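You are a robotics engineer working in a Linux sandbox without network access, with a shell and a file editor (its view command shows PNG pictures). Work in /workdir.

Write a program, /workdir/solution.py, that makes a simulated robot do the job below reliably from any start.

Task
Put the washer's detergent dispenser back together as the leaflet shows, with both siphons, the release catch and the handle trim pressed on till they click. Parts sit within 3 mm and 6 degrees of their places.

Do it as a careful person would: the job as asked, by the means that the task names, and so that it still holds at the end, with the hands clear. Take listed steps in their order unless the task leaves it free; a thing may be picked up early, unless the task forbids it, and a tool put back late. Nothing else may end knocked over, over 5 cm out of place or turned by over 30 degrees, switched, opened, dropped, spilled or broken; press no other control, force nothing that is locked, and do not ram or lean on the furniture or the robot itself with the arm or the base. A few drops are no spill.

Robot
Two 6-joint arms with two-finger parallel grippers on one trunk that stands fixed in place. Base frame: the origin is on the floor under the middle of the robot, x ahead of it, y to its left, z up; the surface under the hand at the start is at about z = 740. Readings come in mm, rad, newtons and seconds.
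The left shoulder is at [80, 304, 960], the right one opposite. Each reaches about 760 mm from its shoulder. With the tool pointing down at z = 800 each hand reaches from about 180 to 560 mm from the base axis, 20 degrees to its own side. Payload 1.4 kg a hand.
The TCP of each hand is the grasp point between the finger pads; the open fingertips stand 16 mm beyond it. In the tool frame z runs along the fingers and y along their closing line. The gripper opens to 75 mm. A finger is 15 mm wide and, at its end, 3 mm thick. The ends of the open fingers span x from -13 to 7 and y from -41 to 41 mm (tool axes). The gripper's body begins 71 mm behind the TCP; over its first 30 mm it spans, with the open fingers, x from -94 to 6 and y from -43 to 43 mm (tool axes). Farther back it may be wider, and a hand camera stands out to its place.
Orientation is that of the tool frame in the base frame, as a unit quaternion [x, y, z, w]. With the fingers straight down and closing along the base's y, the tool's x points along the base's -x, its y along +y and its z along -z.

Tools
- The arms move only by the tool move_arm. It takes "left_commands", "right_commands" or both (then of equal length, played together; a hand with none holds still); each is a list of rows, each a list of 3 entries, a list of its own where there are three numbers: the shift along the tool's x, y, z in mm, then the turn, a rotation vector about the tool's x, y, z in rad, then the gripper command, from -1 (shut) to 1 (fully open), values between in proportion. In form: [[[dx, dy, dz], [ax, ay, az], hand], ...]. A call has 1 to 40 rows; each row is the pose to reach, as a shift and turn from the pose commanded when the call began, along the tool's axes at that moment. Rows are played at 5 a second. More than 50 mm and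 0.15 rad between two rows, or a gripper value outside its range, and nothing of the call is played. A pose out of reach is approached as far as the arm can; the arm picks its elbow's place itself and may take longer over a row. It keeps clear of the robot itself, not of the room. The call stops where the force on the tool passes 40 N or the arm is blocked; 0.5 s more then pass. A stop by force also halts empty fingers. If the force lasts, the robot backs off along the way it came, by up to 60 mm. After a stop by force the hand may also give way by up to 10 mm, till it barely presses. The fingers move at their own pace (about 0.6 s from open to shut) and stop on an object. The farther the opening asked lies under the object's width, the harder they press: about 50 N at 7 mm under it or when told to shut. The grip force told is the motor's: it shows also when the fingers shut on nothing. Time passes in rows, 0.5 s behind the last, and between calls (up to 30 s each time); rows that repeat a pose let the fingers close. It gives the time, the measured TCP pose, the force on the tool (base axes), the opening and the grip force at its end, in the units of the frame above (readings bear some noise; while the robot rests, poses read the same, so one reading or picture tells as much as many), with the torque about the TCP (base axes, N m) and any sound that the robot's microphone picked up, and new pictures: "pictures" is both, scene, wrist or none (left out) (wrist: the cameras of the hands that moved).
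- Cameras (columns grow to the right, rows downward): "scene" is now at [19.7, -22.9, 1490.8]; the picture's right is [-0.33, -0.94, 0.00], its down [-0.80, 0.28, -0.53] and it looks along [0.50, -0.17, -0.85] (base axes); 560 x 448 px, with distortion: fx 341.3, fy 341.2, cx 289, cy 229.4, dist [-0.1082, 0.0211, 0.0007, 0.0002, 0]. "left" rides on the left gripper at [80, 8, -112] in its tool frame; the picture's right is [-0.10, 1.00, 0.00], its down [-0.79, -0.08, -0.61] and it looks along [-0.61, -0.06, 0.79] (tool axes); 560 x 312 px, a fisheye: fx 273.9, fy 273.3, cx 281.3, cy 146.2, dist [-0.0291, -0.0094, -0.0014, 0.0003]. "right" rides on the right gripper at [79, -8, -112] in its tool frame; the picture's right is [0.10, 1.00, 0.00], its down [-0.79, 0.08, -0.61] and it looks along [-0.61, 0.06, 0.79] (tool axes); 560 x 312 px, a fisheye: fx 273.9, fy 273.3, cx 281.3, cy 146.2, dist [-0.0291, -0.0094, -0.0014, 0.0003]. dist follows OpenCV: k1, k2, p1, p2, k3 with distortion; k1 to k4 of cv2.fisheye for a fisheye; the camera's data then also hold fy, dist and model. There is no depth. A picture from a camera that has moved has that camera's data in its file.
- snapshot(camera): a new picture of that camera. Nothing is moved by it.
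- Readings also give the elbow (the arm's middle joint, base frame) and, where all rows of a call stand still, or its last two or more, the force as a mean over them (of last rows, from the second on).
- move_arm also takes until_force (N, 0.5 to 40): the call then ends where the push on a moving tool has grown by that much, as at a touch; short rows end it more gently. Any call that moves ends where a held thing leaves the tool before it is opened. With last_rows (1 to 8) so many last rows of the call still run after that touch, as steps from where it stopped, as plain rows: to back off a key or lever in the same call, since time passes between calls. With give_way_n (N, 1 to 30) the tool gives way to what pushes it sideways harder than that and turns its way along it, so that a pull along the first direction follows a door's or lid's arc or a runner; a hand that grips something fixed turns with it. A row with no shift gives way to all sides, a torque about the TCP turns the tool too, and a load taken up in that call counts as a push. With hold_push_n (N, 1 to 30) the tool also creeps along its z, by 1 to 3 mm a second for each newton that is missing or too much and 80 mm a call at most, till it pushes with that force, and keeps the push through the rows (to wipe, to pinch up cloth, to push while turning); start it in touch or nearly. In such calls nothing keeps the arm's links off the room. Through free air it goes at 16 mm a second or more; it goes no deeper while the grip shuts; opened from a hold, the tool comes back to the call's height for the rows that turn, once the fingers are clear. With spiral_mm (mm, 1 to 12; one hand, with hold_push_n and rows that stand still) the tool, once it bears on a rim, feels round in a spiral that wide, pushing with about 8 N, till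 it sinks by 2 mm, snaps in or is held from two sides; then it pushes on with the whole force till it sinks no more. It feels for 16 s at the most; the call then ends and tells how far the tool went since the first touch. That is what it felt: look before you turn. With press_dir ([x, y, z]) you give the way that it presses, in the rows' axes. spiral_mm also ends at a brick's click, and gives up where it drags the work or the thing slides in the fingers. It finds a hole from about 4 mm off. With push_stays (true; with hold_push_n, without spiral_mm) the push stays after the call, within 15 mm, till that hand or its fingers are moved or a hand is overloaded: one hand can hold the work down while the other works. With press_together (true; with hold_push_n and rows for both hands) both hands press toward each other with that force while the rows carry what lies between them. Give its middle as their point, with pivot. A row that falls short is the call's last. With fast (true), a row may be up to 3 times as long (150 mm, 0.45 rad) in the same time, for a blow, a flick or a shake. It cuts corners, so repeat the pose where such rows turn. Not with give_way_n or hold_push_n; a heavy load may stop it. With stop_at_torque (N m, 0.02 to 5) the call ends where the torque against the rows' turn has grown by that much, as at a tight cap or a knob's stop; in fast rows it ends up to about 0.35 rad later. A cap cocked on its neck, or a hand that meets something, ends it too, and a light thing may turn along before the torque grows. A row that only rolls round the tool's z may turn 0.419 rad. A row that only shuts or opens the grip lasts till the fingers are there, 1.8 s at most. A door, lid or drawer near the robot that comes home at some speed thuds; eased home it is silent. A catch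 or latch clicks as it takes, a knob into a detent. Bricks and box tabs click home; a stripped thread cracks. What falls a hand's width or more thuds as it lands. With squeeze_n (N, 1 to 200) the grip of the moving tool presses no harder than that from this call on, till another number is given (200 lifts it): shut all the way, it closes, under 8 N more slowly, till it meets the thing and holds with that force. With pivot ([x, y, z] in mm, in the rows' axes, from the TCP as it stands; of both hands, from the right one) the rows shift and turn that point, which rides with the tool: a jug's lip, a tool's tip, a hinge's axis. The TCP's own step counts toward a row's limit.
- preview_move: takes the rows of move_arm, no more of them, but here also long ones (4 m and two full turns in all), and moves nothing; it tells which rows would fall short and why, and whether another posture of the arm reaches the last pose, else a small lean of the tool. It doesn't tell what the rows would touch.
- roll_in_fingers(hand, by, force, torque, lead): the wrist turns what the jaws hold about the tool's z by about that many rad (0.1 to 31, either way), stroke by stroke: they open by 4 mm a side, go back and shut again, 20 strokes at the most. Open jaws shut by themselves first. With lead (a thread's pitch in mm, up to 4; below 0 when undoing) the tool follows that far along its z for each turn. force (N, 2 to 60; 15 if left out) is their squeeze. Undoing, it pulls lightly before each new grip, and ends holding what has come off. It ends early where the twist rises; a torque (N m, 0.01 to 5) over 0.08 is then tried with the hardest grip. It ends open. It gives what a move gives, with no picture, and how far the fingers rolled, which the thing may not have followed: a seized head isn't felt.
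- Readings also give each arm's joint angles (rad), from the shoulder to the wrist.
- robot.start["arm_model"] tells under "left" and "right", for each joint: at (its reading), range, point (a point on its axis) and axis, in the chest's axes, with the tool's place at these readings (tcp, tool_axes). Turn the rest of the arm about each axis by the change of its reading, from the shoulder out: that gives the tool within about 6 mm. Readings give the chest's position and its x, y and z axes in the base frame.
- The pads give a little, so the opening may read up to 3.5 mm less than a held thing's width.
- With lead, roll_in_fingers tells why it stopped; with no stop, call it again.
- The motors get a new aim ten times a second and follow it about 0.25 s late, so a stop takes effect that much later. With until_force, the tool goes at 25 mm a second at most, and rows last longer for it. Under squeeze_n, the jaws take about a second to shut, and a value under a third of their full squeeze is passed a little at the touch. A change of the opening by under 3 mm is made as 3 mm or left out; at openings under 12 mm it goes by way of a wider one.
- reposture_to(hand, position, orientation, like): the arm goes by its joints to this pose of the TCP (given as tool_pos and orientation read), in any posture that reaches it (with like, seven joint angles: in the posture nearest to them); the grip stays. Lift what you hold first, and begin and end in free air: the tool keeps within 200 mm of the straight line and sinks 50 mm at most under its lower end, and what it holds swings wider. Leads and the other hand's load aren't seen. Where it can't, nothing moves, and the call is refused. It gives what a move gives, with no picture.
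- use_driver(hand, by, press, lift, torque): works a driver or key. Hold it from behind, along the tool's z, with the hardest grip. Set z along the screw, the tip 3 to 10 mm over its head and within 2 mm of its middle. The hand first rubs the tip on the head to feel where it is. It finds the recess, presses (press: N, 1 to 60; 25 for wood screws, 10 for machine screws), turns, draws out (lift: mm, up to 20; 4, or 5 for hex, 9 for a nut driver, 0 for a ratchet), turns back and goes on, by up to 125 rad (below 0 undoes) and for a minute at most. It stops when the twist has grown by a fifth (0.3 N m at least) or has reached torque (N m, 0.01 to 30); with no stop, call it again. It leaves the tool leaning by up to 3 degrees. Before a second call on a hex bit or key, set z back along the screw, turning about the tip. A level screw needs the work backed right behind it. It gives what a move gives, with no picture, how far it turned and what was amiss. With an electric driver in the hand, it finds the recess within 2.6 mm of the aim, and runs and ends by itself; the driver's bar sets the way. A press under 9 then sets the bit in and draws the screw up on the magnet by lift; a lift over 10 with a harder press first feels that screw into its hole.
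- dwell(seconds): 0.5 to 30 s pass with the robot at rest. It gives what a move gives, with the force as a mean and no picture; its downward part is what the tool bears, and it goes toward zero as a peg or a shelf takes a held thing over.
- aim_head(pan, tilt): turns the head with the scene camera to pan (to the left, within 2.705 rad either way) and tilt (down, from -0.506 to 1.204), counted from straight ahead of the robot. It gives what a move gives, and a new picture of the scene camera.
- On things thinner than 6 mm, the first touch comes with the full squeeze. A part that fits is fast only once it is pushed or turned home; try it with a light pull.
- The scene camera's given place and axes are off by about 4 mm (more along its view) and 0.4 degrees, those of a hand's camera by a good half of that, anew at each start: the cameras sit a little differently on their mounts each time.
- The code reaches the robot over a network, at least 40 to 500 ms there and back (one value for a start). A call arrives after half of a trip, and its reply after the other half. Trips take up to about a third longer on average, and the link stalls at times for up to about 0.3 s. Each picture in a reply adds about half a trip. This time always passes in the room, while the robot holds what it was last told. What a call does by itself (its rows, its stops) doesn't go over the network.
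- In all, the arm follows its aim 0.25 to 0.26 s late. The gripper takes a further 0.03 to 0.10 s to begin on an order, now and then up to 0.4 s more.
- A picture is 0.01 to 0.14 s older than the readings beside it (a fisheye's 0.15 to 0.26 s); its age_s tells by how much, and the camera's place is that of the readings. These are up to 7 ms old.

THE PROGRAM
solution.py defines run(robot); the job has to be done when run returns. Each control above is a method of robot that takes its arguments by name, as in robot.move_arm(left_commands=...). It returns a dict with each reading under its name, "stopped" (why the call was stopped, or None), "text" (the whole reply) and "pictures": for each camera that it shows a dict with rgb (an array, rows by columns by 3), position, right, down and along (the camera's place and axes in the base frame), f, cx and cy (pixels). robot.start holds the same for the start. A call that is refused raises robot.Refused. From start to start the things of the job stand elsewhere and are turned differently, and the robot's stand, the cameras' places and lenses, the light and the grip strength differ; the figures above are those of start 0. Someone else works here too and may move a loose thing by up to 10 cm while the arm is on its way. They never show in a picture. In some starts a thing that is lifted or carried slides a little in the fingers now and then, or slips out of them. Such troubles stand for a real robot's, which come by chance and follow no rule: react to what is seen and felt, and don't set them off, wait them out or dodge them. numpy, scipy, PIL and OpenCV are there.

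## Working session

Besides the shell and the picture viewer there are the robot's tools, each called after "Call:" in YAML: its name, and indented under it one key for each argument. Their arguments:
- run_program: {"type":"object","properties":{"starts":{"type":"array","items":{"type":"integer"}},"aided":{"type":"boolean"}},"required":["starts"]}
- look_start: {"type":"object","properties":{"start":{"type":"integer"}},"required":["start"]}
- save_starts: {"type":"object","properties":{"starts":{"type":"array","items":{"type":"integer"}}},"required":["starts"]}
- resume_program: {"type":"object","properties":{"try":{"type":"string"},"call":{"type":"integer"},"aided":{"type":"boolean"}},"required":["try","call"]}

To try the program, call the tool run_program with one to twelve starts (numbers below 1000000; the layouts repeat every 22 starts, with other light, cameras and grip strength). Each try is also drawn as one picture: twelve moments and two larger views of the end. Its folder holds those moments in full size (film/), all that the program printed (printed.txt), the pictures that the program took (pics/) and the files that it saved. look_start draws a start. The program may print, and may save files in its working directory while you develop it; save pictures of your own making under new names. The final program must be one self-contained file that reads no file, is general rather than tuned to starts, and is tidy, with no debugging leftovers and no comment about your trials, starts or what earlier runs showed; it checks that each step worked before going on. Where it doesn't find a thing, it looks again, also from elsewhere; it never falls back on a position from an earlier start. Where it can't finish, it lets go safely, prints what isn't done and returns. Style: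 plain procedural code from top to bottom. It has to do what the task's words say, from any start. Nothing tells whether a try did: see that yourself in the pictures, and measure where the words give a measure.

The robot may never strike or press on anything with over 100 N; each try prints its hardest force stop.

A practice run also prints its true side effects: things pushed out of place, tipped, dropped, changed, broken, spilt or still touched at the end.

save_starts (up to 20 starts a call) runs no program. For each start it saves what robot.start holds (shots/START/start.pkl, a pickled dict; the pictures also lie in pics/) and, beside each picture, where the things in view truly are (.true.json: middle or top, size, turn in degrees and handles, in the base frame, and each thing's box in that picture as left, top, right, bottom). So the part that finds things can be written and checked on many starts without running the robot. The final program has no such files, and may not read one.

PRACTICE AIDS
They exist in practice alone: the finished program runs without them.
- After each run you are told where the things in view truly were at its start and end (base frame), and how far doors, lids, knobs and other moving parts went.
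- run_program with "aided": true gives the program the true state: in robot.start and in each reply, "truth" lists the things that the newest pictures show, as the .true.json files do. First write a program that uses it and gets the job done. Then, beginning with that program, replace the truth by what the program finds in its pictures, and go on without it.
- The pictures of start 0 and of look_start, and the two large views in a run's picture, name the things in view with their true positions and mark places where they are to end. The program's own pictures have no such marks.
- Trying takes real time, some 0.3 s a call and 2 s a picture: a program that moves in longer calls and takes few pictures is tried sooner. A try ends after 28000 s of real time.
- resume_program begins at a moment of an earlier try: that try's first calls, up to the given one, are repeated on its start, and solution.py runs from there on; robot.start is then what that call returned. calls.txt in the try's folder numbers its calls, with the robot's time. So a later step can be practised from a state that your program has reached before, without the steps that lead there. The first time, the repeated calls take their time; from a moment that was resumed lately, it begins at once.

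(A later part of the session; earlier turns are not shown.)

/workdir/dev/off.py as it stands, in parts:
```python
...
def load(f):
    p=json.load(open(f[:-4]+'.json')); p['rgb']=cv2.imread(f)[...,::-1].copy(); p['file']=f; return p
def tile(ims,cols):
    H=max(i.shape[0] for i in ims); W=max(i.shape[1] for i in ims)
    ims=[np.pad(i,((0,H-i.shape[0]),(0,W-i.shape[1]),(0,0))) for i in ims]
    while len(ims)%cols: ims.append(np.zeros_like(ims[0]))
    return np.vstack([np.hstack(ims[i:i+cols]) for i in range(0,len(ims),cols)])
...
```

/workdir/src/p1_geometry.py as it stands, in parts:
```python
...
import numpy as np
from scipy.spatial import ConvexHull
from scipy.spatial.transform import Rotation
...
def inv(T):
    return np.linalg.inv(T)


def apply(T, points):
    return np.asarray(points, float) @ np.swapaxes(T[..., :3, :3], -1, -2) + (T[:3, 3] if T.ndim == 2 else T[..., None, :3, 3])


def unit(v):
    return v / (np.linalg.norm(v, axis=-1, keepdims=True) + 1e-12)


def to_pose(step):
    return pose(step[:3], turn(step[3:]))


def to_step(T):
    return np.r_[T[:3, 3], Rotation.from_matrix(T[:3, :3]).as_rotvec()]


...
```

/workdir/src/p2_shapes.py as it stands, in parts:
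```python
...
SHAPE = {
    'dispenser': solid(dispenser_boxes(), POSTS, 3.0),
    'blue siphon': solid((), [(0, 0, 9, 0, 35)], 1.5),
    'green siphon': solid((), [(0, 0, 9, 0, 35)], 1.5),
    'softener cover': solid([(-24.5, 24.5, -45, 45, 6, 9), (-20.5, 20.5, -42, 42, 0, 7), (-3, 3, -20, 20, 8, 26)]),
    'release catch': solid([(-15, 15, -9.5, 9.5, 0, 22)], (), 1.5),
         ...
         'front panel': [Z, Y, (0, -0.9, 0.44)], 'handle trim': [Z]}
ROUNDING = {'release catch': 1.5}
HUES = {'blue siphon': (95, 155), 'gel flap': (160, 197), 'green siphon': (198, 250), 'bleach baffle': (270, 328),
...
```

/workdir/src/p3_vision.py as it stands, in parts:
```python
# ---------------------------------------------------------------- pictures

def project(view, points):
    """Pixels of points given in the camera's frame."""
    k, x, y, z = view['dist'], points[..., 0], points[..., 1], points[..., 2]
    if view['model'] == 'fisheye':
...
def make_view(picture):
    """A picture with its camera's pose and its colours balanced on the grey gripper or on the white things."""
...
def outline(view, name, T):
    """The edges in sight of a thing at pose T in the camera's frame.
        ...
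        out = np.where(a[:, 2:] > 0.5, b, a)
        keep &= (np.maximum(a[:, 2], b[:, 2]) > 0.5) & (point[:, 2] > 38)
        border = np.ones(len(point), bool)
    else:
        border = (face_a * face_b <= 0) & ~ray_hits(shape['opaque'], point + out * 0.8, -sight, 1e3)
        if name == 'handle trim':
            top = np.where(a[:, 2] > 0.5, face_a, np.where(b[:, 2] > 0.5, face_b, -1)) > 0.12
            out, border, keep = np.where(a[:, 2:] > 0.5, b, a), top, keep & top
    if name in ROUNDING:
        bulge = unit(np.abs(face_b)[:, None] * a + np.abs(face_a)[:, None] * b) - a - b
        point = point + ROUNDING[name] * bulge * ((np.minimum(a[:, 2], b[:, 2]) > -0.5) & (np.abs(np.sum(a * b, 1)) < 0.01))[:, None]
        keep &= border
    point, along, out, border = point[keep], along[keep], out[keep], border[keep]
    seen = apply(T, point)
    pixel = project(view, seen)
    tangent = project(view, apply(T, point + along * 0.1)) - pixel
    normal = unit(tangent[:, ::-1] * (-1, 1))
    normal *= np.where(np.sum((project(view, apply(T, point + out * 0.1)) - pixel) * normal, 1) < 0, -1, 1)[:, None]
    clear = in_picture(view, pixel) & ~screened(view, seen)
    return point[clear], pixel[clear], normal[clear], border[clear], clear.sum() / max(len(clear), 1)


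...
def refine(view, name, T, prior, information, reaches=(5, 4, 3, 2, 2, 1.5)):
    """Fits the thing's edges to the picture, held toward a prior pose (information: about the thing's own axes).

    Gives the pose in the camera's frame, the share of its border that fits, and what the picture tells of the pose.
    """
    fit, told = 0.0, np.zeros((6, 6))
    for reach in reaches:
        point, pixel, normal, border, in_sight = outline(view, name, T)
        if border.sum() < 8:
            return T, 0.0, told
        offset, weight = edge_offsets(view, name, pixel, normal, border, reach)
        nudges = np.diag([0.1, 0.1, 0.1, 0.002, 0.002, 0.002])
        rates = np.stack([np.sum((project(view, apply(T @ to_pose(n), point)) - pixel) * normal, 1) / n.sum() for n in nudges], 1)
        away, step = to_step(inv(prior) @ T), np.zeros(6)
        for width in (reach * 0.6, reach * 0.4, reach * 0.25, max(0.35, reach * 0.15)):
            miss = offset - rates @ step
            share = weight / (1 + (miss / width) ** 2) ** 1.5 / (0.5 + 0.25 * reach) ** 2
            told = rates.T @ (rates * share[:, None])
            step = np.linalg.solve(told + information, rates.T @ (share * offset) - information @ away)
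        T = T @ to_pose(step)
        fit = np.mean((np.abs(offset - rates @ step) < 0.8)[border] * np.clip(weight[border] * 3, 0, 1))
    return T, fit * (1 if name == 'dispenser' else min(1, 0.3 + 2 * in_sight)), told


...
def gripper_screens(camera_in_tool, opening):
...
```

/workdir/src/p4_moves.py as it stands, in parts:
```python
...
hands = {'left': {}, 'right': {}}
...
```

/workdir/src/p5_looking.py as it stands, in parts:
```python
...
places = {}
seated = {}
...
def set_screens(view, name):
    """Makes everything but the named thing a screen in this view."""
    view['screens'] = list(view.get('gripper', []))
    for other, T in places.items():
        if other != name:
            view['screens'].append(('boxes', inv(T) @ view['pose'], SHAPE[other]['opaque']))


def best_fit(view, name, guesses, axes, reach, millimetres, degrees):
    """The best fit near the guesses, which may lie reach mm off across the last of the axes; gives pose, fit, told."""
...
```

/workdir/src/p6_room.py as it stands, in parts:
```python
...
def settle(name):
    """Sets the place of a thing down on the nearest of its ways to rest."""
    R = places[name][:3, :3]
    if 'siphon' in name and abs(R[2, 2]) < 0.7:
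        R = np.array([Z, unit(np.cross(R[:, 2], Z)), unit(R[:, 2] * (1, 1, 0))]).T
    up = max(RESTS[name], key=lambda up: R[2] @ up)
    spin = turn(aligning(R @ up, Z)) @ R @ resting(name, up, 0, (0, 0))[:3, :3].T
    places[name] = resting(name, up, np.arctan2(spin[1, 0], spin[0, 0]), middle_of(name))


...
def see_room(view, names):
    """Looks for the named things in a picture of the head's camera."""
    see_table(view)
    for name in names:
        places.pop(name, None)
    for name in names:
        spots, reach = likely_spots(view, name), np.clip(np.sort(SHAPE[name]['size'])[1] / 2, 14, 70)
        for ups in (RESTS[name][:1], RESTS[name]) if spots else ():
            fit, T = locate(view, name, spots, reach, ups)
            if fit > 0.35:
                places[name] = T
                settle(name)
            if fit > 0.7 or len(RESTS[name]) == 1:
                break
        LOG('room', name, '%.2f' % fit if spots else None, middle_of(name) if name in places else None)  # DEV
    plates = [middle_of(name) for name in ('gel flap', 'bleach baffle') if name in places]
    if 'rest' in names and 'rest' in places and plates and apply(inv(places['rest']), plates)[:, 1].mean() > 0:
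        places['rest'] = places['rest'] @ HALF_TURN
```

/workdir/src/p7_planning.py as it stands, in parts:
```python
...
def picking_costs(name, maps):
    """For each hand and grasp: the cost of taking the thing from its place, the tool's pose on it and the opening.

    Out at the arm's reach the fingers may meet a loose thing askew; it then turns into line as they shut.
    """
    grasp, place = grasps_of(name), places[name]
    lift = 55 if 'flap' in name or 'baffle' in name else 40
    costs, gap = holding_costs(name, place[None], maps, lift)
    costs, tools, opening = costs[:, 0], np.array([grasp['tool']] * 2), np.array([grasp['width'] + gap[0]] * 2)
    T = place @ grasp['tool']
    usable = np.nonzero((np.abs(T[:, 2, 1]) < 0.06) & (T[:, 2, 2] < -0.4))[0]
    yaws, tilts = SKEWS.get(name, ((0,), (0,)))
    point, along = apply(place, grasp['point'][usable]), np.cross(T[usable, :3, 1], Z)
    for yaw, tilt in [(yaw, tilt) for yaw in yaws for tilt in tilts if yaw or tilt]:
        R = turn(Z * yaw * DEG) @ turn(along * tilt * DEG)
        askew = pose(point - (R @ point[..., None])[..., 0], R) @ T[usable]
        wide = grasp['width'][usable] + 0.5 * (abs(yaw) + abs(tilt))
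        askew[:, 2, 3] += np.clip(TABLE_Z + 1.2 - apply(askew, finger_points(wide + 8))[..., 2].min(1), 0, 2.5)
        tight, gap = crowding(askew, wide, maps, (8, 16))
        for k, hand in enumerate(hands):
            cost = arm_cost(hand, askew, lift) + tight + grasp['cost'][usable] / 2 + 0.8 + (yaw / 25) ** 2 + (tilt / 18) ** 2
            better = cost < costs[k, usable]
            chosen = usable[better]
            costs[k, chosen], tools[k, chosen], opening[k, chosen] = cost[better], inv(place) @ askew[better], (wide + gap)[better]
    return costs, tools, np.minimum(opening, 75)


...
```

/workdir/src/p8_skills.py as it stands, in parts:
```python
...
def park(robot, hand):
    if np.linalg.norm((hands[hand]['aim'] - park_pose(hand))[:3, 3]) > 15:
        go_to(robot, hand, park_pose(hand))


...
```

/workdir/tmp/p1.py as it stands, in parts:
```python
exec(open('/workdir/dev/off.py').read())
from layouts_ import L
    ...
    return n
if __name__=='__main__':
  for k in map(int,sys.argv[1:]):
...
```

```bash
cd /workdir; sed 's/^ *//' runs/018_start2/printed.txt | grep -v 'pick 0\|pick 1' | sed -E 's/ hand \[.*//; s/ +/ /g' | cut -c1-150 | head -175
```

```text
room leaflet 1.00 [ 810.2 -251.4 869.6]
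room dispenser 0.70 [ 430.8 -261.2 765. ]
room front panel 1.00 [647. 48.7 776.5]
room rest 1.00 [505.7 -16.1 750. ]
room gel flap 1.00 [456.9 29.6 778.5]
room bleach baffle 0.87 [466. -69.3 778.5]
room softener cover 0.90 [ 381.5 -387.8 753. ]
room release catch 0.99 [ 431.4 -452.9 751. ]
room blue siphon 0.77 [ 378. -110.1 749. ]
room green siphon 0.93 [ 608.6 -547.3 749. ]
room handle trim 0.99 [ 381.8 -526.1 747. ]
#0 work pose: stay 15.9 move 15.8 there 12.9 ['blue siphon']
right w4+24 lean 0->0 skew 0 roll 8->96 m 0.66 0.37 to [ 310. -200.] up [0. 0. 1.] yaw -90 gap 24
calib right 0.99 [ 426.5 -265.4 742.4] [-0. 1.5 1.4 1.4 -0.6 -0.6] [17.9 -1. 13.2]
calib right 0.97 [ 429.1 -265.1 742.3] [-0.1 1.2 1.4 1.4 0. -0.9] [17. 1.2 10.5]
calib right 0.99 [ 428.9 -264.2 741.3] [ 0. 1.1 1.4 1.6 0. -1. ] [17.3 0.8 9.6]
calib right 0.99 [ 429.5 -265. 742.4] [ 0.1 0.7 1.5 1.9 -0.1 -1. ] [18.6 0. 7.2]
inspect blue siphon right 0.93 [ 374.6 -111.5 748.4] [ 1. -0. 0.]
#1 mouth blue siphon 35.0 0.97
plan blue siphon 5.0 left w18+23 lean 49->-39 skew 14 roll 65->89 m 0.71 0.50 to [295. 0.] up [0. 0. 1.] yaw 149 gap 24
calib left 0.99 [ 428.9 -265.4 742.3] [-0.1 0.6 0.6 0.6 -0.7 0.6] [7.5 2.3 4.5]
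calib left 0.97 [ 429.9 -265.8 742.7] [ 0. 0.7 0.8 0.6 -0.5 0.4] [8.3 2.4 5.6]
calib left 0.98 [ 428.6 -264.7 741.7] [ 0. 0.8 0.3 0.8 -0.4 0.8] [7.3 2.5 4.3]
calib left 0.94 [ 428.9 -265. 741.9] [ 0.1 0.8 0.4 0.8 -0.2 0.9] [7.3 2.6 4.3]
#3 work pose: stay 15.4 move 15.3 there 12.4 ['blue siphon']
right w4+24 lean 0->0 skew 0 roll 7->96 m 0.67 0.37 to [ 310. -200.] up [0. 0. 1.] yaw -90 gap 24
inspect blue siphon right 0.95 [ 373.7 -111.9 748.6] [ 1. 0. -0.]
#4 mouth blue siphon 0.0 0.95
plan blue siphon 5.0 left w18+23 lean 49->-39 skew 15 roll 65->89 m 0.71 0.50 to [295. 0.] up [0. 0. 1.] yaw 149 gap 24
#6 work pose: stay 15.4 move 15.3 there 12.3 ['blue siphon']
right w4+24 lean 0->0 skew 0 roll 7->96 m 0.67 0.37 to [ 310. -200.] up [0. 0. 1.] yaw -90 gap 24
inspect blue siphon right 0.92 [ 373.9 -112.1 748.5] [ 1. 0. -0.]
#7 mouth blue siphon 0.0 0.94
plan blue siphon 5.0 left w18+23 lean 49->-39 skew 14 roll 66->89 m 0.70 0.50 to [295. 0.] up [0. 0. 1.] yaw 149 gap 24
#10 shut 16.8 [2.2 0. 2.3][ 0. -0. 0.]
lifted 0.94 16.5 [ 3.6 -0.7 -1.6][-0.2 -0.8 -0.2]
#11 over spot 0.78 16.5 [ 4.6 -0. -1.2][-0.1 -0.8 -0.1]
#12 down [ 0.3 -1.7 -5. ][-0.2 0.1 0.1]
down [-1. -2.5 -5.4][-0.2 0.8 0.1]
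put 0.78 [-4.4 -3.4 -7.3][0.2 1. 0.1]
#13 work pose: stay 12.9 move 10.9 there 9.5 []
right w4+24 lean 0->0 skew 0 roll 7->96 m 0.67 0.37 to [ 310. -200.] up [0. 0. 1.] yaw -90 gap 24
#18 shut 5.8 [ 0.4 0. -0.3][ 0. 0.1 -0. ]
lifted 0.98 5.8 [ 0.3 -1.2 -0.3][-0.6 0.2 1.4]
#19 over spot 0.96 5.8 [ 0.2 -1.3 -0.3][-0.7 0.2 1.5]
#20 down [-0.3 -1.2 1.7][-0.1 -0.2 -0.1]
put 0.93 [-0.8 -0.7 1.8][-0.1 -0.7 -0.2]
#21 work pose: stay 9.5 move 10.9 there 9.5 []
inspect blue siphon right 0.76 [294.6 -4.7 756.7] [-0. -0. 1.]
#22 mouth blue siphon 35.0 1.05
plan blue siphon 0.7 right w18+24 lean 0->0 skew 0 roll 55->-68 m 0.83 0.66 to SEAT up [0. 0. 1.] yaw -90 gap 9
#27 shut 16.2 [-0.2 -0. -0.7][-0. 0. 0.]
lifted 0.94 16.2 [-0.6 0.2 -0.8][ 0.1 0. -0. ]
#28 ins 0.97 0.94 [ 0.1 -2.9 57.9][ 0. 0.9 -0.1]
#29 ins 0.96 0.82 [-0.8 0.5 32.7][ 0.3 -0. 0.2]
#30 ins 0.97 0.75 [-0.8 -0.5 34. ][ 0.2 0.1 -0.2]
#31 ins 0.96 0.81 [-0.1 0.9 32.4][-0.3 -0.2 0. ]
#32 ins 0.98 0.79 [ 0.5 -1.4 32.9][-0.3 0. 0. ]
#33 ins 0.98 0.80 [ 0.4 -0.5 32.5][-0.1 0. 0.2]
#34 ins 0.97 0.75 [-0.2 -0.7 32.6][-0. 0.1 0. ]
#35 >> stopped in row 14 (right hand): touch [ 1. 1. -0.1] t=327
ins 0.98 0.72 [ 0.1 -0.6 -1.6][-0. -0.4 -0.2]
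#36 >> stopped in row 4 (right hand): touch [0.4 0.8 1.1] t=329
ins 0.98 0.78 [ -0.1 -15.4 3.1][-29.7 -0.6 -0.3]
#37 >> stopped in row 3 (right hand): touch [0.7 0.8 0.1] t=330
ins 0.99 0.77 [ -0.2 -15.5 3.2][-29.6 -0.7 -0.3]
#38 >> stopped in row 4 (right hand): touch [0.7 0.6 0.7] t=332
ins 0.99 0.83 [ -0.1 -15.5 3.3][-29.6 -0.7 -0.3]
#39 released 0.98 0.70 [11.4 35.7 11.1][-29.6 -0.6 -0.1]
#40 inspect green siphon right 0.97 [ 612.1 -556.4 749.1] [ 1. -0. -0.]
#41 mouth green siphon 0.0 0.75
plan green siphon 6.4 right w18+24 lean 30->30 skew 0 roll -26->-32 m 0.00 0.24 to [385. 162.] up [1. 0. 0.] yaw 0 gap 24
#46 shut 16.8 [-2.8 -0. 2.3][-0. 0.1 -0. ]
lifted 0.77 16.8 [-2.7 0.3 2.3][-0.1 0.2 -0.1]
#47 over spot 0.89 16.8 [-2.7 0.4 2.3][-0. 0.2 -0. ]
#48 down [-0.8 1. 2.1][ 0.1 0.5 -0.2]
put 0.88 [-1. 1.8 3.1][-0.8 0.1 -0.2]
#49 inspect green siphon left 0.79 [385.9 179.8 747.8] [ 1. -0. -0.]
#50 mouth green siphon 0.0 0.81
plan green siphon 4.0 left w18+24 lean 49->-39 skew 0 roll -91->88 m 0.47 0.52 to [295. 0.] up [0. 0. 1.] yaw 149 gap 24
#55 shut 16.8 [-4. 0. 1.4][ 0. 0.1 -0. ]
lifted 0.94 16.8 [-4.3 -0.2 1.4][-0.1 0.1 -0.1]
#56 over spot 1.00 16.8 [-4.2 -0.3 1.4][-0.1 0.1 -0.1]
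#57 down [-0.5 -1.6 -3.5][-0.1 0.1 0.1]
put 0.83 [ 1.5 -1.2 -3.7][-0.1 0.1 0.1]
#58 inspect green siphon left 0.74 [294.5 -0.4 756.8] [0. 0. 1.]
#59 mouth green siphon 35.0 1.03
plan green siphon 0.8 right w18+24 lean 0->0 skew 0 roll 69->-66 m 0.83 0.47 to SEAT up [0. 0. 1.] yaw -89 gap 5
#60 inspect green siphon right 0.00 [294.5 -0.4 757.5] [ 0. -0. 1.]
inspect green siphon right 0.00 [294.5 -0.4 757.5] [ 0. -0. 1.]
room green siphon 0.89 [260. -55. 757.5]
#61 inspect green siphon right 0.79 [252.1 -58.1 754.6] [-0. 0. 1.]
#62 mouth green siphon 35.0 0.99
plan green siphon 0.8 right w18+24 lean 0->0 skew 0 roll -21->88 m 0.93 0.40 to SEAT up [0. 0. 1.] yaw -89 gap 5
#66 shut 16.8 [-1.3 0. -0.3][ 0. -0.2 0. ]
lifted 0.97 16.8 [-1.4 0.1 -0.5][ 0.1 -0.1 0. ]
#67 ins 0.99 0.83 [ 1.3 1.7 55.7][0.1 0.8 0.2]
#68 ins 0.99 0.56 [-2.3 1. 33.4][-0.2 -0. -0.3]
#69 ins 0.99 0.61 [ 0.3 -1.4 33.4][-0.2 -0.3 -0. ]
#70 ins 0.99 0.75 [ 0.6 14.8 36.9][29.8 -0. -0.1]
#71 ins 0.97 0.75 [-4.9 -5.5 36.1][-1.2 0.9 -0.1]
#72 ins 0.96 0.69 [-0.4 -1.2 33.9][-0.3 0. 0.1]
#73 ins 0.97 0.65 [-0.3 -0.7 33.7][ 0. 0.1 -0.2]
#74 >> stopped in row 11 (right hand): touch [0.1 0.2 0.5] t=524
ins 0.96 0.71 [ 2.4 -18.4 17.4][-31.2 -0.7 -0.4]
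#75 >> stopped in row 3 (right hand): touch [ 0.1 -0.6 -0.7] t=526
ins 0.96 0.69 [ 2.8 -18.6 17.6][-31.2 -0.9 -0.6]
#76 >> stopped in row 4 (right hand): touch [ 0.7 0.4 -0.3] t=527
ins 0.97 0.69 [ 2.1 -19.1 18.4][-31.4 -0.8 -0.6]
#77 >> stopped in row 3 (right hand): touch [ 0.5 -0.6 -0.4] t=529
ins 0.97 0.72 [ 2.4 -18.3 17.4][-31.1 -1. -0.4]
#78 released 0.99 0.07 [57.2 39.1 25.9][-31.2 -0.9 -0.3]
#79 inspect softener cover right 1.00 [ 378.9 -392.2 751.5] [ 0. -0. 1.]
#80 plan softener cover 0.1 right w6+24 lean 0->0 skew 0 roll -18->91 m 0.90 0.47 to SEAT up [0. 0. 1.] yaw -89 gap 9
#85 shut 5.0 [-0.3 0. 0.1][ 0. -0.1 0. ]
lifted 1.00 5.0 [-0.4 0.2 0.2][ 0.1 -0.1 -0. ]
#86 ins 0.99 0.93 [ 2.1 -2. 35. ][0.4 0.5 0.1]
#87 ins 1.00 0.98 [-1.7 -1.3 11.9][0.3 0.3 0.2]
#88 ins 1.00 0.95 [-0.7 -0.2 11.2][ 0.1 -0. 0.1]
#89 ins 0.99 0.96 [ 1. -0. 11.3][0.2 0.1 0.1]
#90 ins 1.00 0.96 [-0.2 0.3 10.6][ 0.1 0.1 -0.2]
#91 >> stopped in row 8 (right hand): touch [ 0.1 -0.1 0.8] t=571
ins 0.99 0.97 [-0.1 0.4 -1.6][ 0. -0. -0.1]
#92 released 1.00 0.97 [10.9 49.2 42.9][-0.1 0.2 -0.1]
#93 inspect release catch right 0.98 [ 428.5 -459.1 749.9] [0. 0. 1.]
#94 plan release catch 0.6 right w19+24 lean 0->0 skew 0 roll -33->2 m 0.72 0.84 to SEAT up [-0. -0. 1.] yaw 89 gap 9
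#97 shut 18.2 [ 0.7 -0. -0.6][-0. -0.1 0. ]
lifted 0.97 18.2 [ 0.5 0.2 -0.7][ 0.1 -0.1 0. ]
#98 ins 0.97 0.85 [-1.9 0.7 37.2][-0.1 0.4 -0. ]
#99 ins 0.98 0.75 [ 2.9 0.7 18.7][-0.3 -0.8 0. ]
#100 ins 0.98 0.87 [ 1.2 1. 15.7][-0.3 -0.2 -0.1]
#101 ins 0.98 0.95 [-0.1 -0.3 14.6][0. 0.1 0.1]
#102 >> stopped in row 7 (right hand): touch [0.2 0.6 1.3] t=608
ins 0.98 0.93 [-2.8 -0.8 9.2][-0. 0.7 0. ]
#103 >> stopped in row 5 (right hand): touch [ 0.9 -0.5 -0.4] t=610
ins 0.97 0.95 [-3.8 -0.9 9.3][0. 0.8 0. ]
#104 >> stopped in row 5 (right hand): touch [-1.8 0.1 0.5] t=612
ins 0.95 0.93 [-4.9 -1. 9.1][0. 1. 0.]
#105 >> stopped in row 5 (right hand): touch [-4. 0.2 0.6] t=614
ins 0.94 0.93 [-4.9 -1.2 9.4][0.2 1. 0.1]
#106 released 0.93 0.97 [-38.5 83.5 48.4][ -1.5 0.5 179.1]
#107 inspect gel flap left 0.93 [455. 28. 776.7] [-0. -0. 1.]
#108 plan gel flap 0.6 right w4+24 lean 9->9 skew 0 roll -54->9 m 0.14 0.88 to SEAT up [0. 0. 1.] yaw -90 gap 9
#113 shut 3.0 [4.4 0. 5.9][0. 0.2 0. ]
lifted 0.94 3.0 [3.8 0.3 5.9][0.2 0.3 0.1]
#114 ins 0.95 0.90 [ 1.7 -1.7 77.2][0.5 0.3 0.5]
#115 ins 0.97 0.90 [-2.9 1.2 52.2][ 0.5 0.5 -0.5]
#116 ins 0.97 0.93 [-0.2 0.5 52.4][ 0.1 -0. -0.3]
#117 ins 0.96 0.84 [-2.7 0. -4.1][-0.2 -0.2 -0.3]
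#118 released 0.97 1.00 [-48.1 44.5 -2.3][-0.2 -0.2 0.5]
#119 inspect bleach baffle right 0.91 [465.4 -69.7 779.3] [-0. -0. 1.]
#120 plan bleach baffle 0.0 right w4+24 lean 0->0 skew 0 roll -62->19 m 0.42 0.68 to SEAT up [0. 0. 1.] yaw -90 gap 9
#123 shut 3.0 [ 0.7 0. -0.2][ 0. -0.3 0. ]
lifted 0.80 3.0 [ 0.5 0.1 -0.2][ 0.1 -0.2 -0. ]
#124 ins 0.91 0.87 [-1.1 -0.2 74.6][0.5 0.7 0.2]
#125 ins 0.90 0.82 [-1.6 -0.6 52.7][0.3 0.1 0.1]
#126 ins 0.91 0.92 [-1.8 0.6 52.4][-0. 0.1 -0.3]
#127 ins 0.94 0.91 [ 0.6 -0.6 52. ][ 0.1 -0.2 0.2]
#128 ins 0.95 0.89 [ 0. -0.8 52.1][-0.2 -0. -0.2]
#129 ins 0.92 0.90 [ 0.1 -0.6 52. ][-0. 0. -0.1]
#130 >> stopped in row 17 (right hand): touch [ 0.5 -0.6 0.1] t=718
ins 0.91 0.94 [-0.6 -0.1 13.2][ 0.1 -0.4 -0.1]
#131 released 0.97 1.00 [54.8 11.8 15.5][-0.1 -0.5 0.1]
#132 inspect front panel left 0.91 [656.8 50.6 772.1] [-0. -0. 1.]
#133 plan front panel 3.4 left w16+24 lean 50->50 skew 0 roll -43->-59 m 0.12 0.47 to [288. 90.] up [0. 0. 1.] yaw 0 gap 24
#135 inspect front panel left 0.87 [657.6 51. 772.8] [-0. 0. 1.]
#136 plan front panel 3.4 left w16+24 lean 50->50 skew 0 roll -43->-59 m 0.11 0.47 to [288. 90.] up [0. 0. 1.] yaw 0 gap 24
#141 shut 15.5 [-1.1 0. 0.1][ 0. -0.3 0. ]
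lifted 0.25 15.5 [-1.1 0. 0.1][ 0. -0.3 0. ]
#142 over spot 0.17 15.5 [-1.1 0. 0.1][ 0. -0.3 0. ]
#143 down [6.3 3. 1.7][ 0.3 -1.5 0. ]
put 0.71 [-6.2 4.1 -1.7][0.2 0.2 0.1]
#144 inspect front panel left 0.97 [300.2 76.1 773.7] [-0. 0. 1.]
#145 plan front panel 0.1 right w16+24 lean 0->0 skew 0 roll -29->34 m 0.46 0.81 to SEAT up [0. 0. 1.] yaw -89 gap 9
#150 shut 15.5 [-1.6 0. -2.9][ 0. -0.1 0. ]
```

View /workdir/runs/018_start2/film.png

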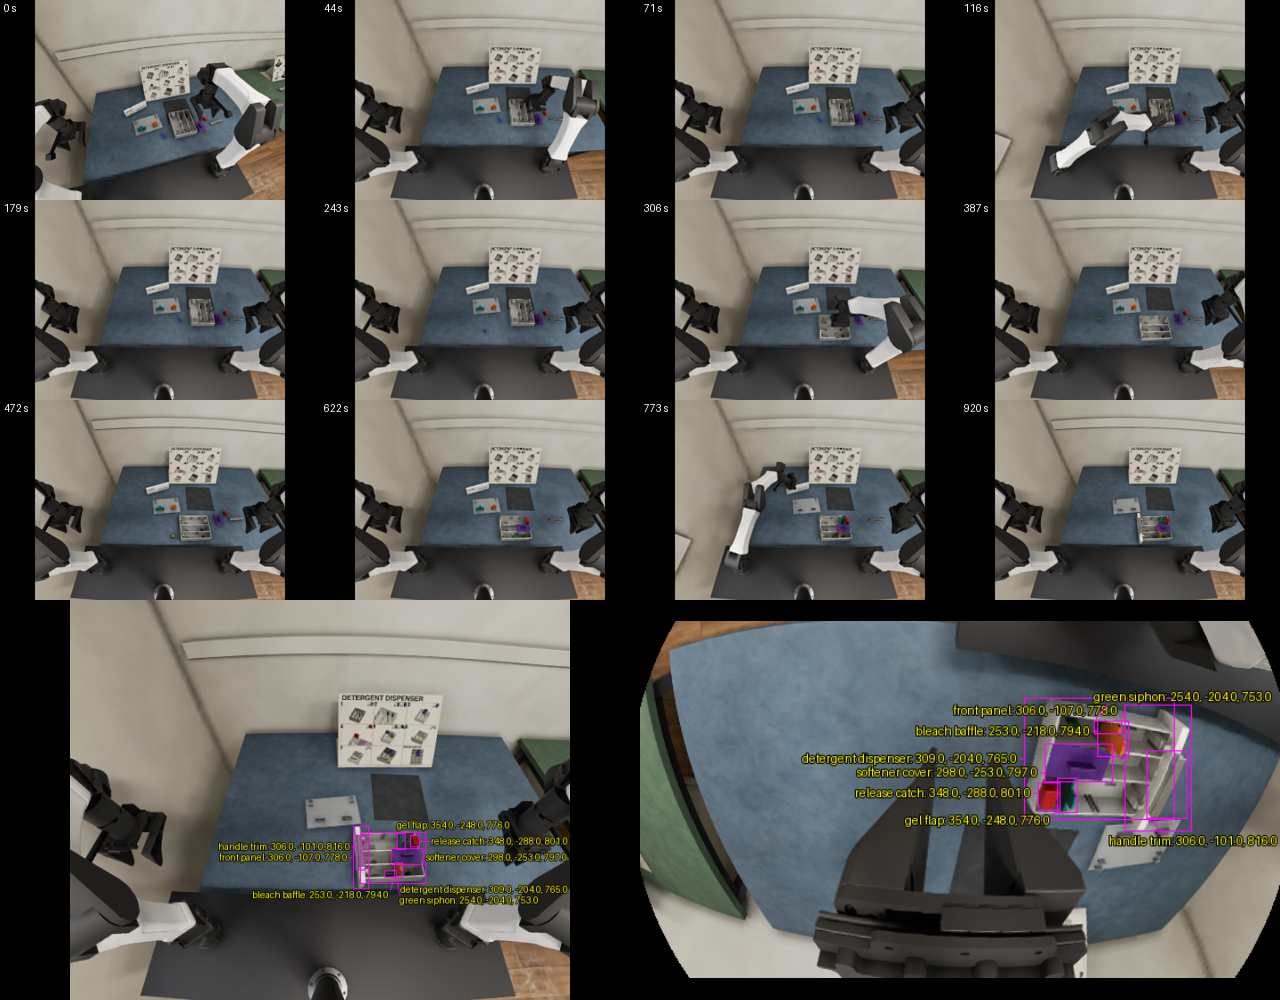

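```bash
cd /workdir; cat > dev/view.py <<'E'
"""view.py RUN size cols idx[:name[+name]][r]...   r = raw (no overlay); name 'full' = whole picture"""
exec(open('/workdir/dev/off.py').read())
def views(run):
    out=[]; f=open(glob.glob('/workdir/runs/%s*/views.pkl'%run)[0],'rb')
    while True:
        try: out.append(pickle.load(f))
        except EOFError: return out
def revive(d):
    v=make_view(d); v['pose']=d['pose']; places.clear(); places.update(d['places']); seated.clear(); seated.update(d['seated'])
    for h in hands: hands[h].update(d['hands'][h])
    if 'hand' in d: v['gripper']=gripper_screens(hands[d['hand']]['camera'],hands[d['hand']]['width'])
    return v
def named(k): return [n for n in SHAPE if k in n][0]
def show(v,names,size,label,raw=False,full=False,pad=14):
    px=[]
    for n in names:
        set_screens(v,n); px.append(outline(v,n,inv(v['pose'])@places[n])[1:4:2])
    c=project(v,apply(inv(v['pose'])@places[names[0]],SHAPE[names[0]]['corners'])); W=np.array(v['rgb'].shape[1::-1])
    lo=np.clip(c.min(0)-pad,0,W-20).astype(int); hi=np.clip(c.max(0)+pad,lo+20,W).astype(int)
    if full: lo,hi=np.array([0,0]),W
    sc=min(size/(hi-lo).max(),7)
    im=(255*(v['rgb'][lo[1]:hi[1],lo[0]:hi[0],::-1]/255.)**.65).astype(np.uint8); im=cv2.resize(im,None,fx=sc,fy=sc,interpolation=cv2.INTER_CUBIC)
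    for p,b in px*(not raw):
        for u,k in zip(((p-lo+.5)*sc-.5).round().astype(int),b):
            if 0<=u[0]<im.shape[1] and 0<=u[1]<im.shape[0]: im[u[1],u[0]]=(0,255,255) if k else (255,255,0)
    if v['model']=='fisheye': im=im[::-1,::-1].copy()
    cv2.putText(im,label,(2,12),0,.45,(0,255,255),1); return im
if __name__=='__main__':
    V=views(sys.argv[1]); ims=[]
    for a in sys.argv[4:]:
        idx,spec=a.split(':'); raw=spec.endswith('!'); spec=spec.rstrip('!'); full=spec.endswith('*'); pad=45 if spec.endswith('%') else 14; spec=spec.rstrip('*%')
        for i in idx.split(','):
            v=revive(V[int(i)]); ims.append(show(v,[named(k) for k in spec.split('+')],int(sys.argv[2]),'%s %s'%(i,v['tag']),raw,full,pad))
    cv2.imwrite('/workdir/tmp/v.png',tile(ims,int(sys.argv[3])))
E
python dev/view.py 018 290 6 '1,4,22:blue!' '41,50,59:green!' 2,5,10,13,29,35,36,37,39,40:blue 68,70,73,74,75,78:green '102,103:catch%' 
```

```text
(no output)
```

View /workdir/tmp/v.png

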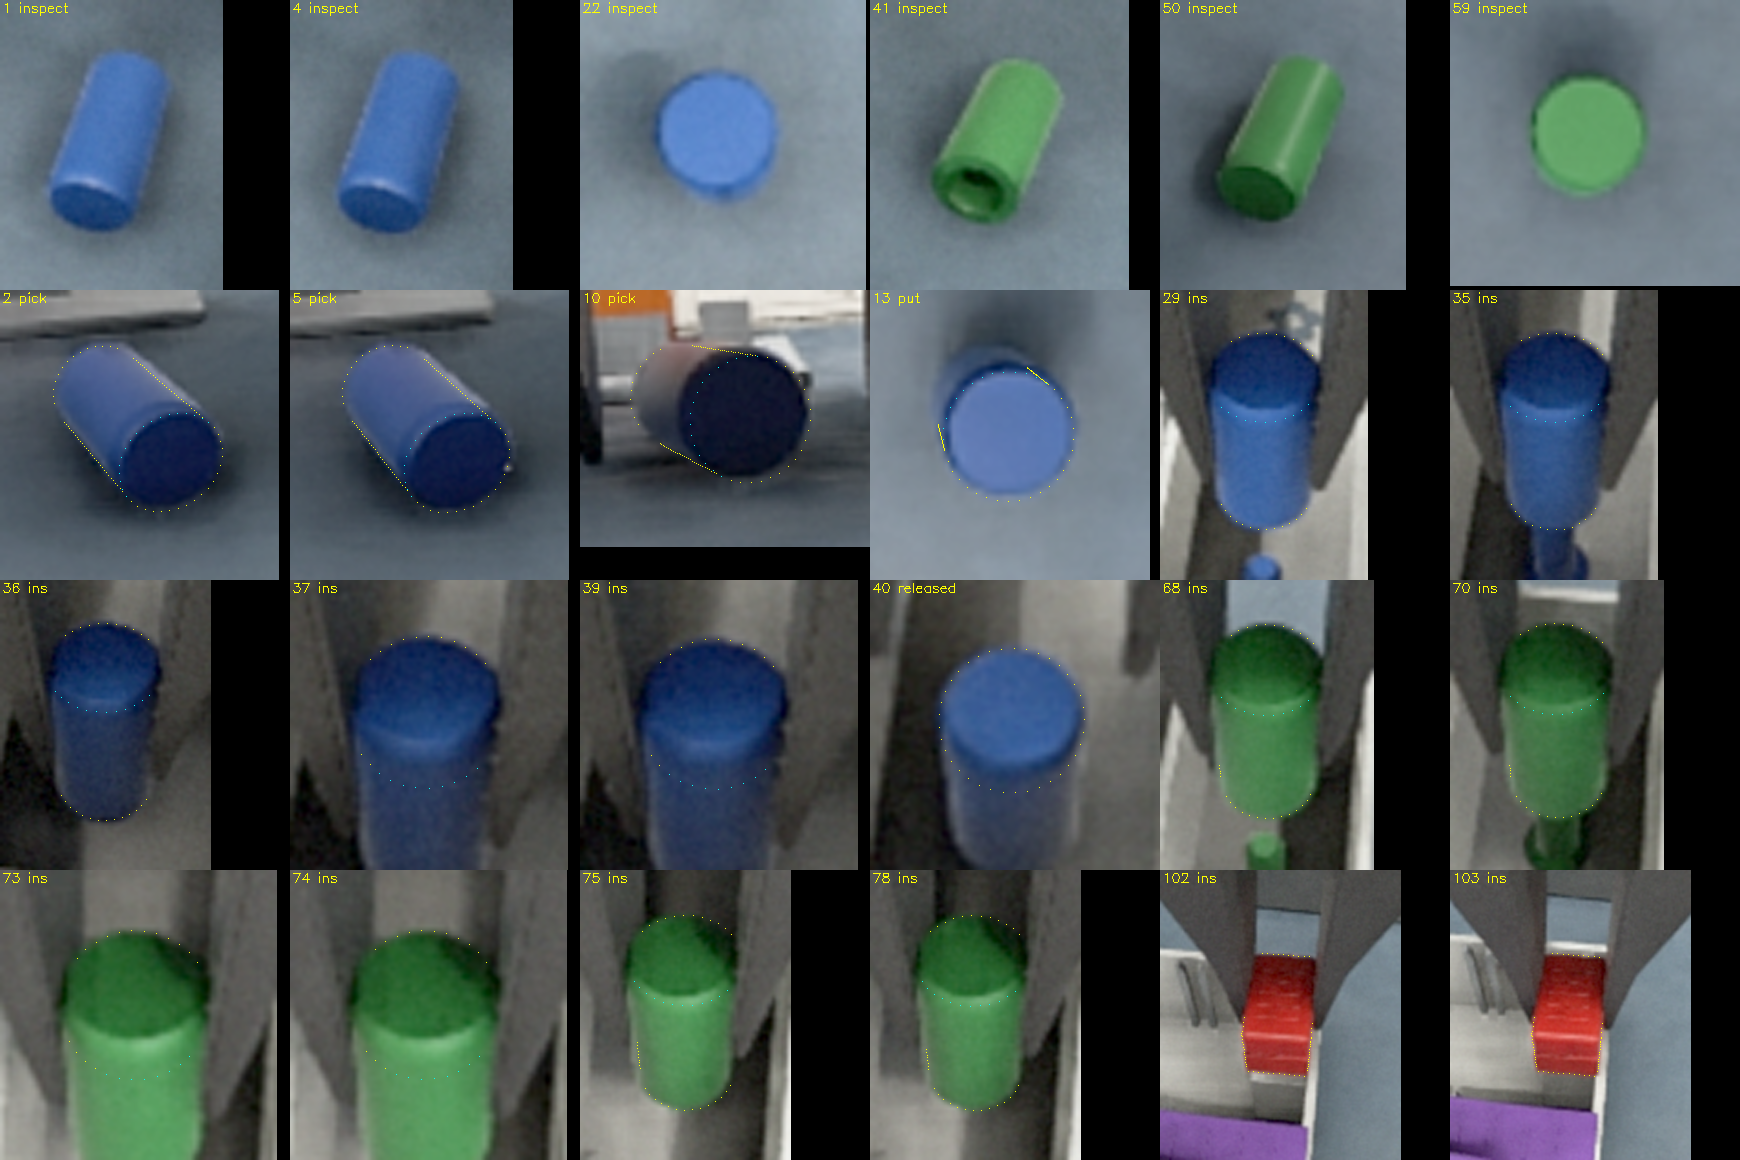

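```bash
cd /workdir; python - <<'E'
s=open('src/p3_vision.py').read()
s=s.replace("""    if name in ROUNDING:
        bulge = unit(np.abs(face_b)[:, None] * a + np.abs(face_a)[:, None] * b) - a - b
        point = point + ROUNDING[name] * bulge * ((np.minimum(a[:, 2], b[:, 2]) > -0.5) & (np.abs(np.sum(a * b, 1)) < 0.01))[:, None]
        keep &= border
""","""    if name in ROUNDING:
        square = np.abs(np.sum(a * b, 1)) < 0.01
        rounded = np.abs(along[:, 1]) > 0.5 if name in PLATES else square & (np.minimum(a[:, 2], b[:, 2]) > -0.5)
        bulge = unit(np.abs(face_b)[:, None] * a + np.abs(face_a)[:, None] * b) - a - b
        point, keep = point + ROUNDING[name] * bulge * rounded[:, None], keep & (border | ~rounded)
""")
s=s.replace("""        away, step = to_step(inv(prior) @ T), np.zeros(6)
        for width in (reach * 0.6, reach * 0.4, reach * 0.25, max(0.35, reach * 0.15)):
            miss = offset - rates @ step
            share = weight / (1 + (miss / width) ** 2) ** 1.5 / (0.5 + 0.25 * reach) ** 2
            told = rates.T @ (rates * share[:, None])
            step = np.linalg.solve(told + information, rates.T @ (share * offset) - information @ away)
        T = T @ to_pose(step)
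""","""        rates, held = np.c_[rates, border], block_diag(information, 1 / BLOOM ** 2)
        away, step = np.r_[to_step(inv(prior) @ T), 0], np.zeros(7)
        for width in (reach * 0.6, reach * 0.4, reach * 0.25, max(0.35, reach * 0.15)):
            miss = offset - rates @ step
            share = weight / (1 + (miss / width) ** 2) ** 1.5 / (0.5 + 0.25 * reach) ** 2
            told = rates.T @ (rates * share[:, None])
            step = np.linalg.solve(told + held, rates.T @ (share * offset) - held @ away)
        T, told = T @ to_pose(step[:6]), told[:6, :6]
""")
s=s.replace("# ---------------------------------------------------------------- pictures\n","# ---------------------------------------------------------------- pictures\n\nBLOOM = 0.4  # pixels by which glare and blur may widen or narrow an outline all round\n\n")
open('src/p3_vision.py','w').write(s)
s=open('src/p1_geometry.py').read()
s=s.replace("from scipy.spatial import ConvexHull","from scipy.linalg import block_diag\nfrom scipy.spatial import ConvexHull")
open('src/p1_geometry.py','w').write(s)
s=open('src/p2_shapes.py').read()
s=s.replace("ROUNDING = {'release catch': 1.5}","SIPHONS, PLATES = ('blue siphon', 'green siphon'), ('gel flap', 'bleach baffle')\nROUNDING = {'release catch': 1.5, 'blue siphon': 1.5, 'green siphon': 1.5, 'gel flap': 3.0, 'bleach baffle': 3.0}")
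open('src/p2_shapes.py','w').write(s)
import re
for f in ('src/p6_room.py','src/p7_planning.py','src/p8_skills.py'):
    s=open(f).read()
    s=s.replace("'flap' in name or 'baffle' in name","name in PLATES").replace("'siphon' in name","name in SIPHONS").replace("('gel flap', 'bleach baffle')","PLATES")
    open(f,'w').write(s)
E
cat > tmp/c1.py <<'E'
__name__='x'; exec(open('/workdir/dev/view.py').read())
V=views('018')
def tr(d,n):
    for t in d['truth']:
        if t['name'].endswith(n): return t
for n,idx in (('gel flap',(108,109,110,111,112,113)),('bleach baffle',(120,121,122,123)),('blue siphon',(1,22,23,24,25,26,27)),('green siphon',(41,42,43,45,46,62,63,64,66)),('release catch',(94,95,96,97))):
  for i in idx:
    v=revive(V[i]); t=tr(V[i],n); out=[]
    settle(n); T0=places[n].copy()
    for BLOOM,sz in ((.01,20),(.4,20),(.4,1.5)):
        set_screens(v,n); T,fit,_=best_fit(v,n,[T0],np.eye(3),8,(8,8,sz),(.7,.7,5))
        out.append('%.2f %s'%(fit,(apply(T,SHAPE[n]['middle'])-t['centre']).round(1)))
    print(i,n[:6],V[i]['tag'],*out)
E
python tmp/c1.py; grep -A7 'plan gel flap' runs/018_start2/printed.txt | cut -c1-120
```

```text
108 gel fl inspect 0.93 [-0.1 -1.  -2.2] 0.93 [-0.5 -0.9 -1.5] 0.93 [-0.8 -0.9 -1.1]
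109 gel fl pick 0.83 [1.6 3.1 4. ] 0.87 [1.7 3.6 3.3] 0.83 [ 1.2  4.8 -0.5]
110 gel fl pick 0.88 [ 0.2  4.9 -2.1] 0.88 [ 0.1  5.1 -2.3] 0.87 [ 0.4  4.2 -0.8]
111 gel fl pick 0.96 [ 0.5  3.6 -0.3] 0.94 [ 0.5  3.6 -0.4] 0.96 [ 0.5  3.7 -0.4]
112 gel fl pick 0.95 [ 0.7  3.2 -0.7] 0.95 [ 0.7  3.2 -0.8] 0.93 [ 0.7  3.1 -0.6]
113 gel fl pick 0.90 [ 1.3  2.6 -1.5] 0.90 [ 1.2  2.5 -1.5] 0.93 [ 1.4  2.  -0.9]
120 bleach inspect 0.92 [-0.6  1.3  0.6] 0.95 [-1.3  1.3  1.3] 0.95 [-0.6  1.3  0.5]
121 bleach pick 0.87 [-0.1 -0.8  2.5] 0.87 [ 0.1 -1.1  2.9] 0.91 [-0.3  0.7 -0.4]
122 bleach pick 0.90 [-0.5  1.8 -2.1] 0.90 [-0.6  2.  -2.5] 0.87 [-0.3  0.9 -0.6]
123 bleach pick 0.98 [-0.6  0.7 -0.5] 0.98 [-0.7  1.1 -1. ] 0.88 [-0.6  0.7 -0.6]
1 blue s inspect 0.97 [-1.5 -0.2  0.5] 0.97 [-0.5  0.4 -1. ] 0.97 [-1.   0.1 -0.2]
22 blue s inspect 1.00 [-3.  -2.5 -8.9] 1.00 [-3.1 -2.5 -8.1] 0.80 [-4.3 -1.9  0.3]
23 blue s pick 0.91 [-0.9 -2.2 -0.8] 0.91 [-1.1 -2.2 -0.5] 0.94 [-1.5 -2.2  0.4]
24 blue s pick 0.97 [-1.  -3.4  0. ] 0.98 [-1.2 -3.3  0.3] 0.97 [-1.2 -3.3  0.5]
25 blue s pick 0.90 [-2.4 -3.8  1.8] 0.90 [-1.9 -3.9  1.1] 0.88 [-1.7 -3.9  0.7]
26 blue s pick 0.89 [-2.8 -3.2  1.9] 0.89 [-2.7 -3.2  1.7] 0.90 [-2.2 -3.3  0.9]
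27 blue s pick 0.82 [-2.1 -3.4  1.9] 0.82 [-1.9 -3.5  1.6] 0.83 [-1.4 -3.5  0.9]
41 green  inspect 0.97 [ 1.1 -3.4  1.3] 0.97 [ 3.2 -3.5 -0.6] 0.97 [ 2.7 -3.5 -0.1]
42 green  pick 0.97 [ 5.4 -4.4  1. ] 0.96 [ 6.8 -4.3 -0.2] 0.95 [ 6.6 -4.3 -0.1]
43 green  pick 0.97 [ 6.6 -4.8  1.2] 0.98 [ 8.1 -4.6  0.2] 0.99 [ 8.2 -4.6  0.1]
45 green  pick 0.76 [ 8.  -4.6 -1.2] 0.83 [ 8.7 -4.4 -1.5] 0.80 [ 7.5 -4.6 -0.7]
46 green  pick 0.66 [10.9 -5.3 -2. ] 0.66 [10.4 -5.3 -1.7] 0.70 [ 8.9 -5.5 -0.9]
62 green  inspect 0.87 [-2.8 -0.9 -8.9] 0.86 [-2.8 -1.1 -7.9] 0.83 [-3.1 -2.1  0. ]
63 green  pick 0.70 [-1.2 -0.2 -1.2] 0.70 [-1.3 -0.4 -0.7] 0.68 [-1.4 -0.9  0.4]
64 green  pick 0.79 [-0.7 -2.1 -0.2] 0.79 [-0.7 -2.2 -0. ] 0.79 [-0.7 -2.4  0.4]
66 green  pick 0.71 [-1.  -3.1  1.4] 0.71 [-0.9 -2.8  1.1] 0.70 [-0.9 -2.6  0.6]
94 releas inspect 0.98 [-0.5 -3.  -1.7] 0.98 [-0.5 -3.  -1.7] 0.95 [-0.5 -3.1 -0.2]
95 releas pick 0.98 [ 2.2 -2.1 -2.1] 0.97 [ 2.7 -1.9 -3.3] 0.99 [ 1.5 -2.3 -0.5]
96 releas pick 0.98 [ 2.8 -1.3 -2.9] 0.98 [ 2.7 -1.3 -2.7] 0.98 [ 1.7 -1.7 -0.7]
97 releas pick 0.95 [ 2.4 -2.1 -1.1] 0.97 [ 2.7 -2.  -1.7] 0.96 [ 2.1 -2.2 -0.7]
      #108 plan gel flap 0.6 right w4+24 lean 9->9 skew 0 roll -54->9 m 0.14 0.88 to SEAT up [0. 0. 1.] yaw -90 gap 9
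  pick 0.84 [ 1.5 -0.3 50.8][-0.8 -0.5 -0.5]
      #109   pick 0.88 [ 4.2  2.4 17.6][-0.1 -0.5 -0.5]
      #110   pick 0.93 [-2.8 -2.1 -8.6][ 1.2 -0.7  0.1]
      #111   pick 0.93 [ 1.9 -0.5  2.1][-0.7  0.5  0.2]
      #112   pick 0.90 [4.4 1.3 5.9][-0.5  0.2 -0.1]
      #113   shut 3.0 [4.4 0.  5.9][0.  0.2 0. ]
  lifted 0.94 3.0 [3.8 0.3 5.9][0.2 0.3 0.1]
```

```bash
cd /workdir; grep -n ' 32[0-9]\.\| 60[0-9]\.\|84[5-9]\.\|85[0-9]\.' runs/018_start2/calls.txt | cut -c1-150 | head -20; head -3 runs/018_start2/calls.txt | cut -c1-200; ls runs/018_start2; du -sh runs/018_start2; df -h /workdir | tail -1; python - <<'E'
import pickle,glob
r=pickle.load(open(glob.glob('/workdir/runs/009_start100/park.pkl')[0],'rb')); print(r['text'][-900:])
E
```

```text
72:72 320.7 s move_arm
73:73 323.3 s move_arm
74:74 326.9 s move_arm
75:75 328.6 s move_arm
164:164 601.3 s move_arm
165:165 603.6 s move_arm
166:166 606.1 s move_arm
167:167 608.4 s move_arm
236:236 847.1 s move_arm
237:237 849.7 s move_arm
238:238 853.1 s move_arm
239:239 855.5 s move_arm
240:240 857.4 s move_arm
1 2.6 s move_arm
2 5.3 s move_arm
3 6.7 s aim_head
calls.txt
film
film.png
pics
printed.txt
solution.py
views.pkl
140M	runs/018_start2
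/dev/vda        252G  2.3G   79G   3% /
t_orientation: [-0.561, 0.828, 0.003, 0.002]
left_force: [0.5, 0.8, 0.5]
left_mean force: [1.29, 2.07, 1.14]
left_ft_torque: [0.04, 0.0, -0.03]
left_gripper_width: 75.0
left_grasp_force: 0.1
left_joint angles: [-1.196, -0.077, 0.0, 1.796, 1.415, 1.573, -0.005]
left_elbow: [60.0, 300.1, 1223.1]
right_tool_pos: [136.4, -493.8, 1005.3]
right_orientation: [0.562, 0.827, -0.003, 0.003]
right_force: [0.8, -1.1, -0.3]
right_mean force: [0.88, -1.01, 0.61]
right_ft_torque: [0.01, 0.01, 0.01]
right_gripper_width: 75.0
right_grasp_force: 0.1
right_joint angles: [-1.194, -0.079, 0.0, 1.799, 1.412, 1.573, 0.0]
right_elbow: [59.8, -299.0, 1222.9]
left joints allow a turn about the tool's z of: [2.094, -2.094]
right joints allow a turn about the tool's z of: [2.094, -2.094]
chest position: [-0.1, 0.1, 960.0]
chest axes: [[1.0, 0.0, 0.0], [0.0, 1.0, 0.0], [0.0, 0.0, 1.0]]
head pan, tilt: [0.525, 0.881]
```

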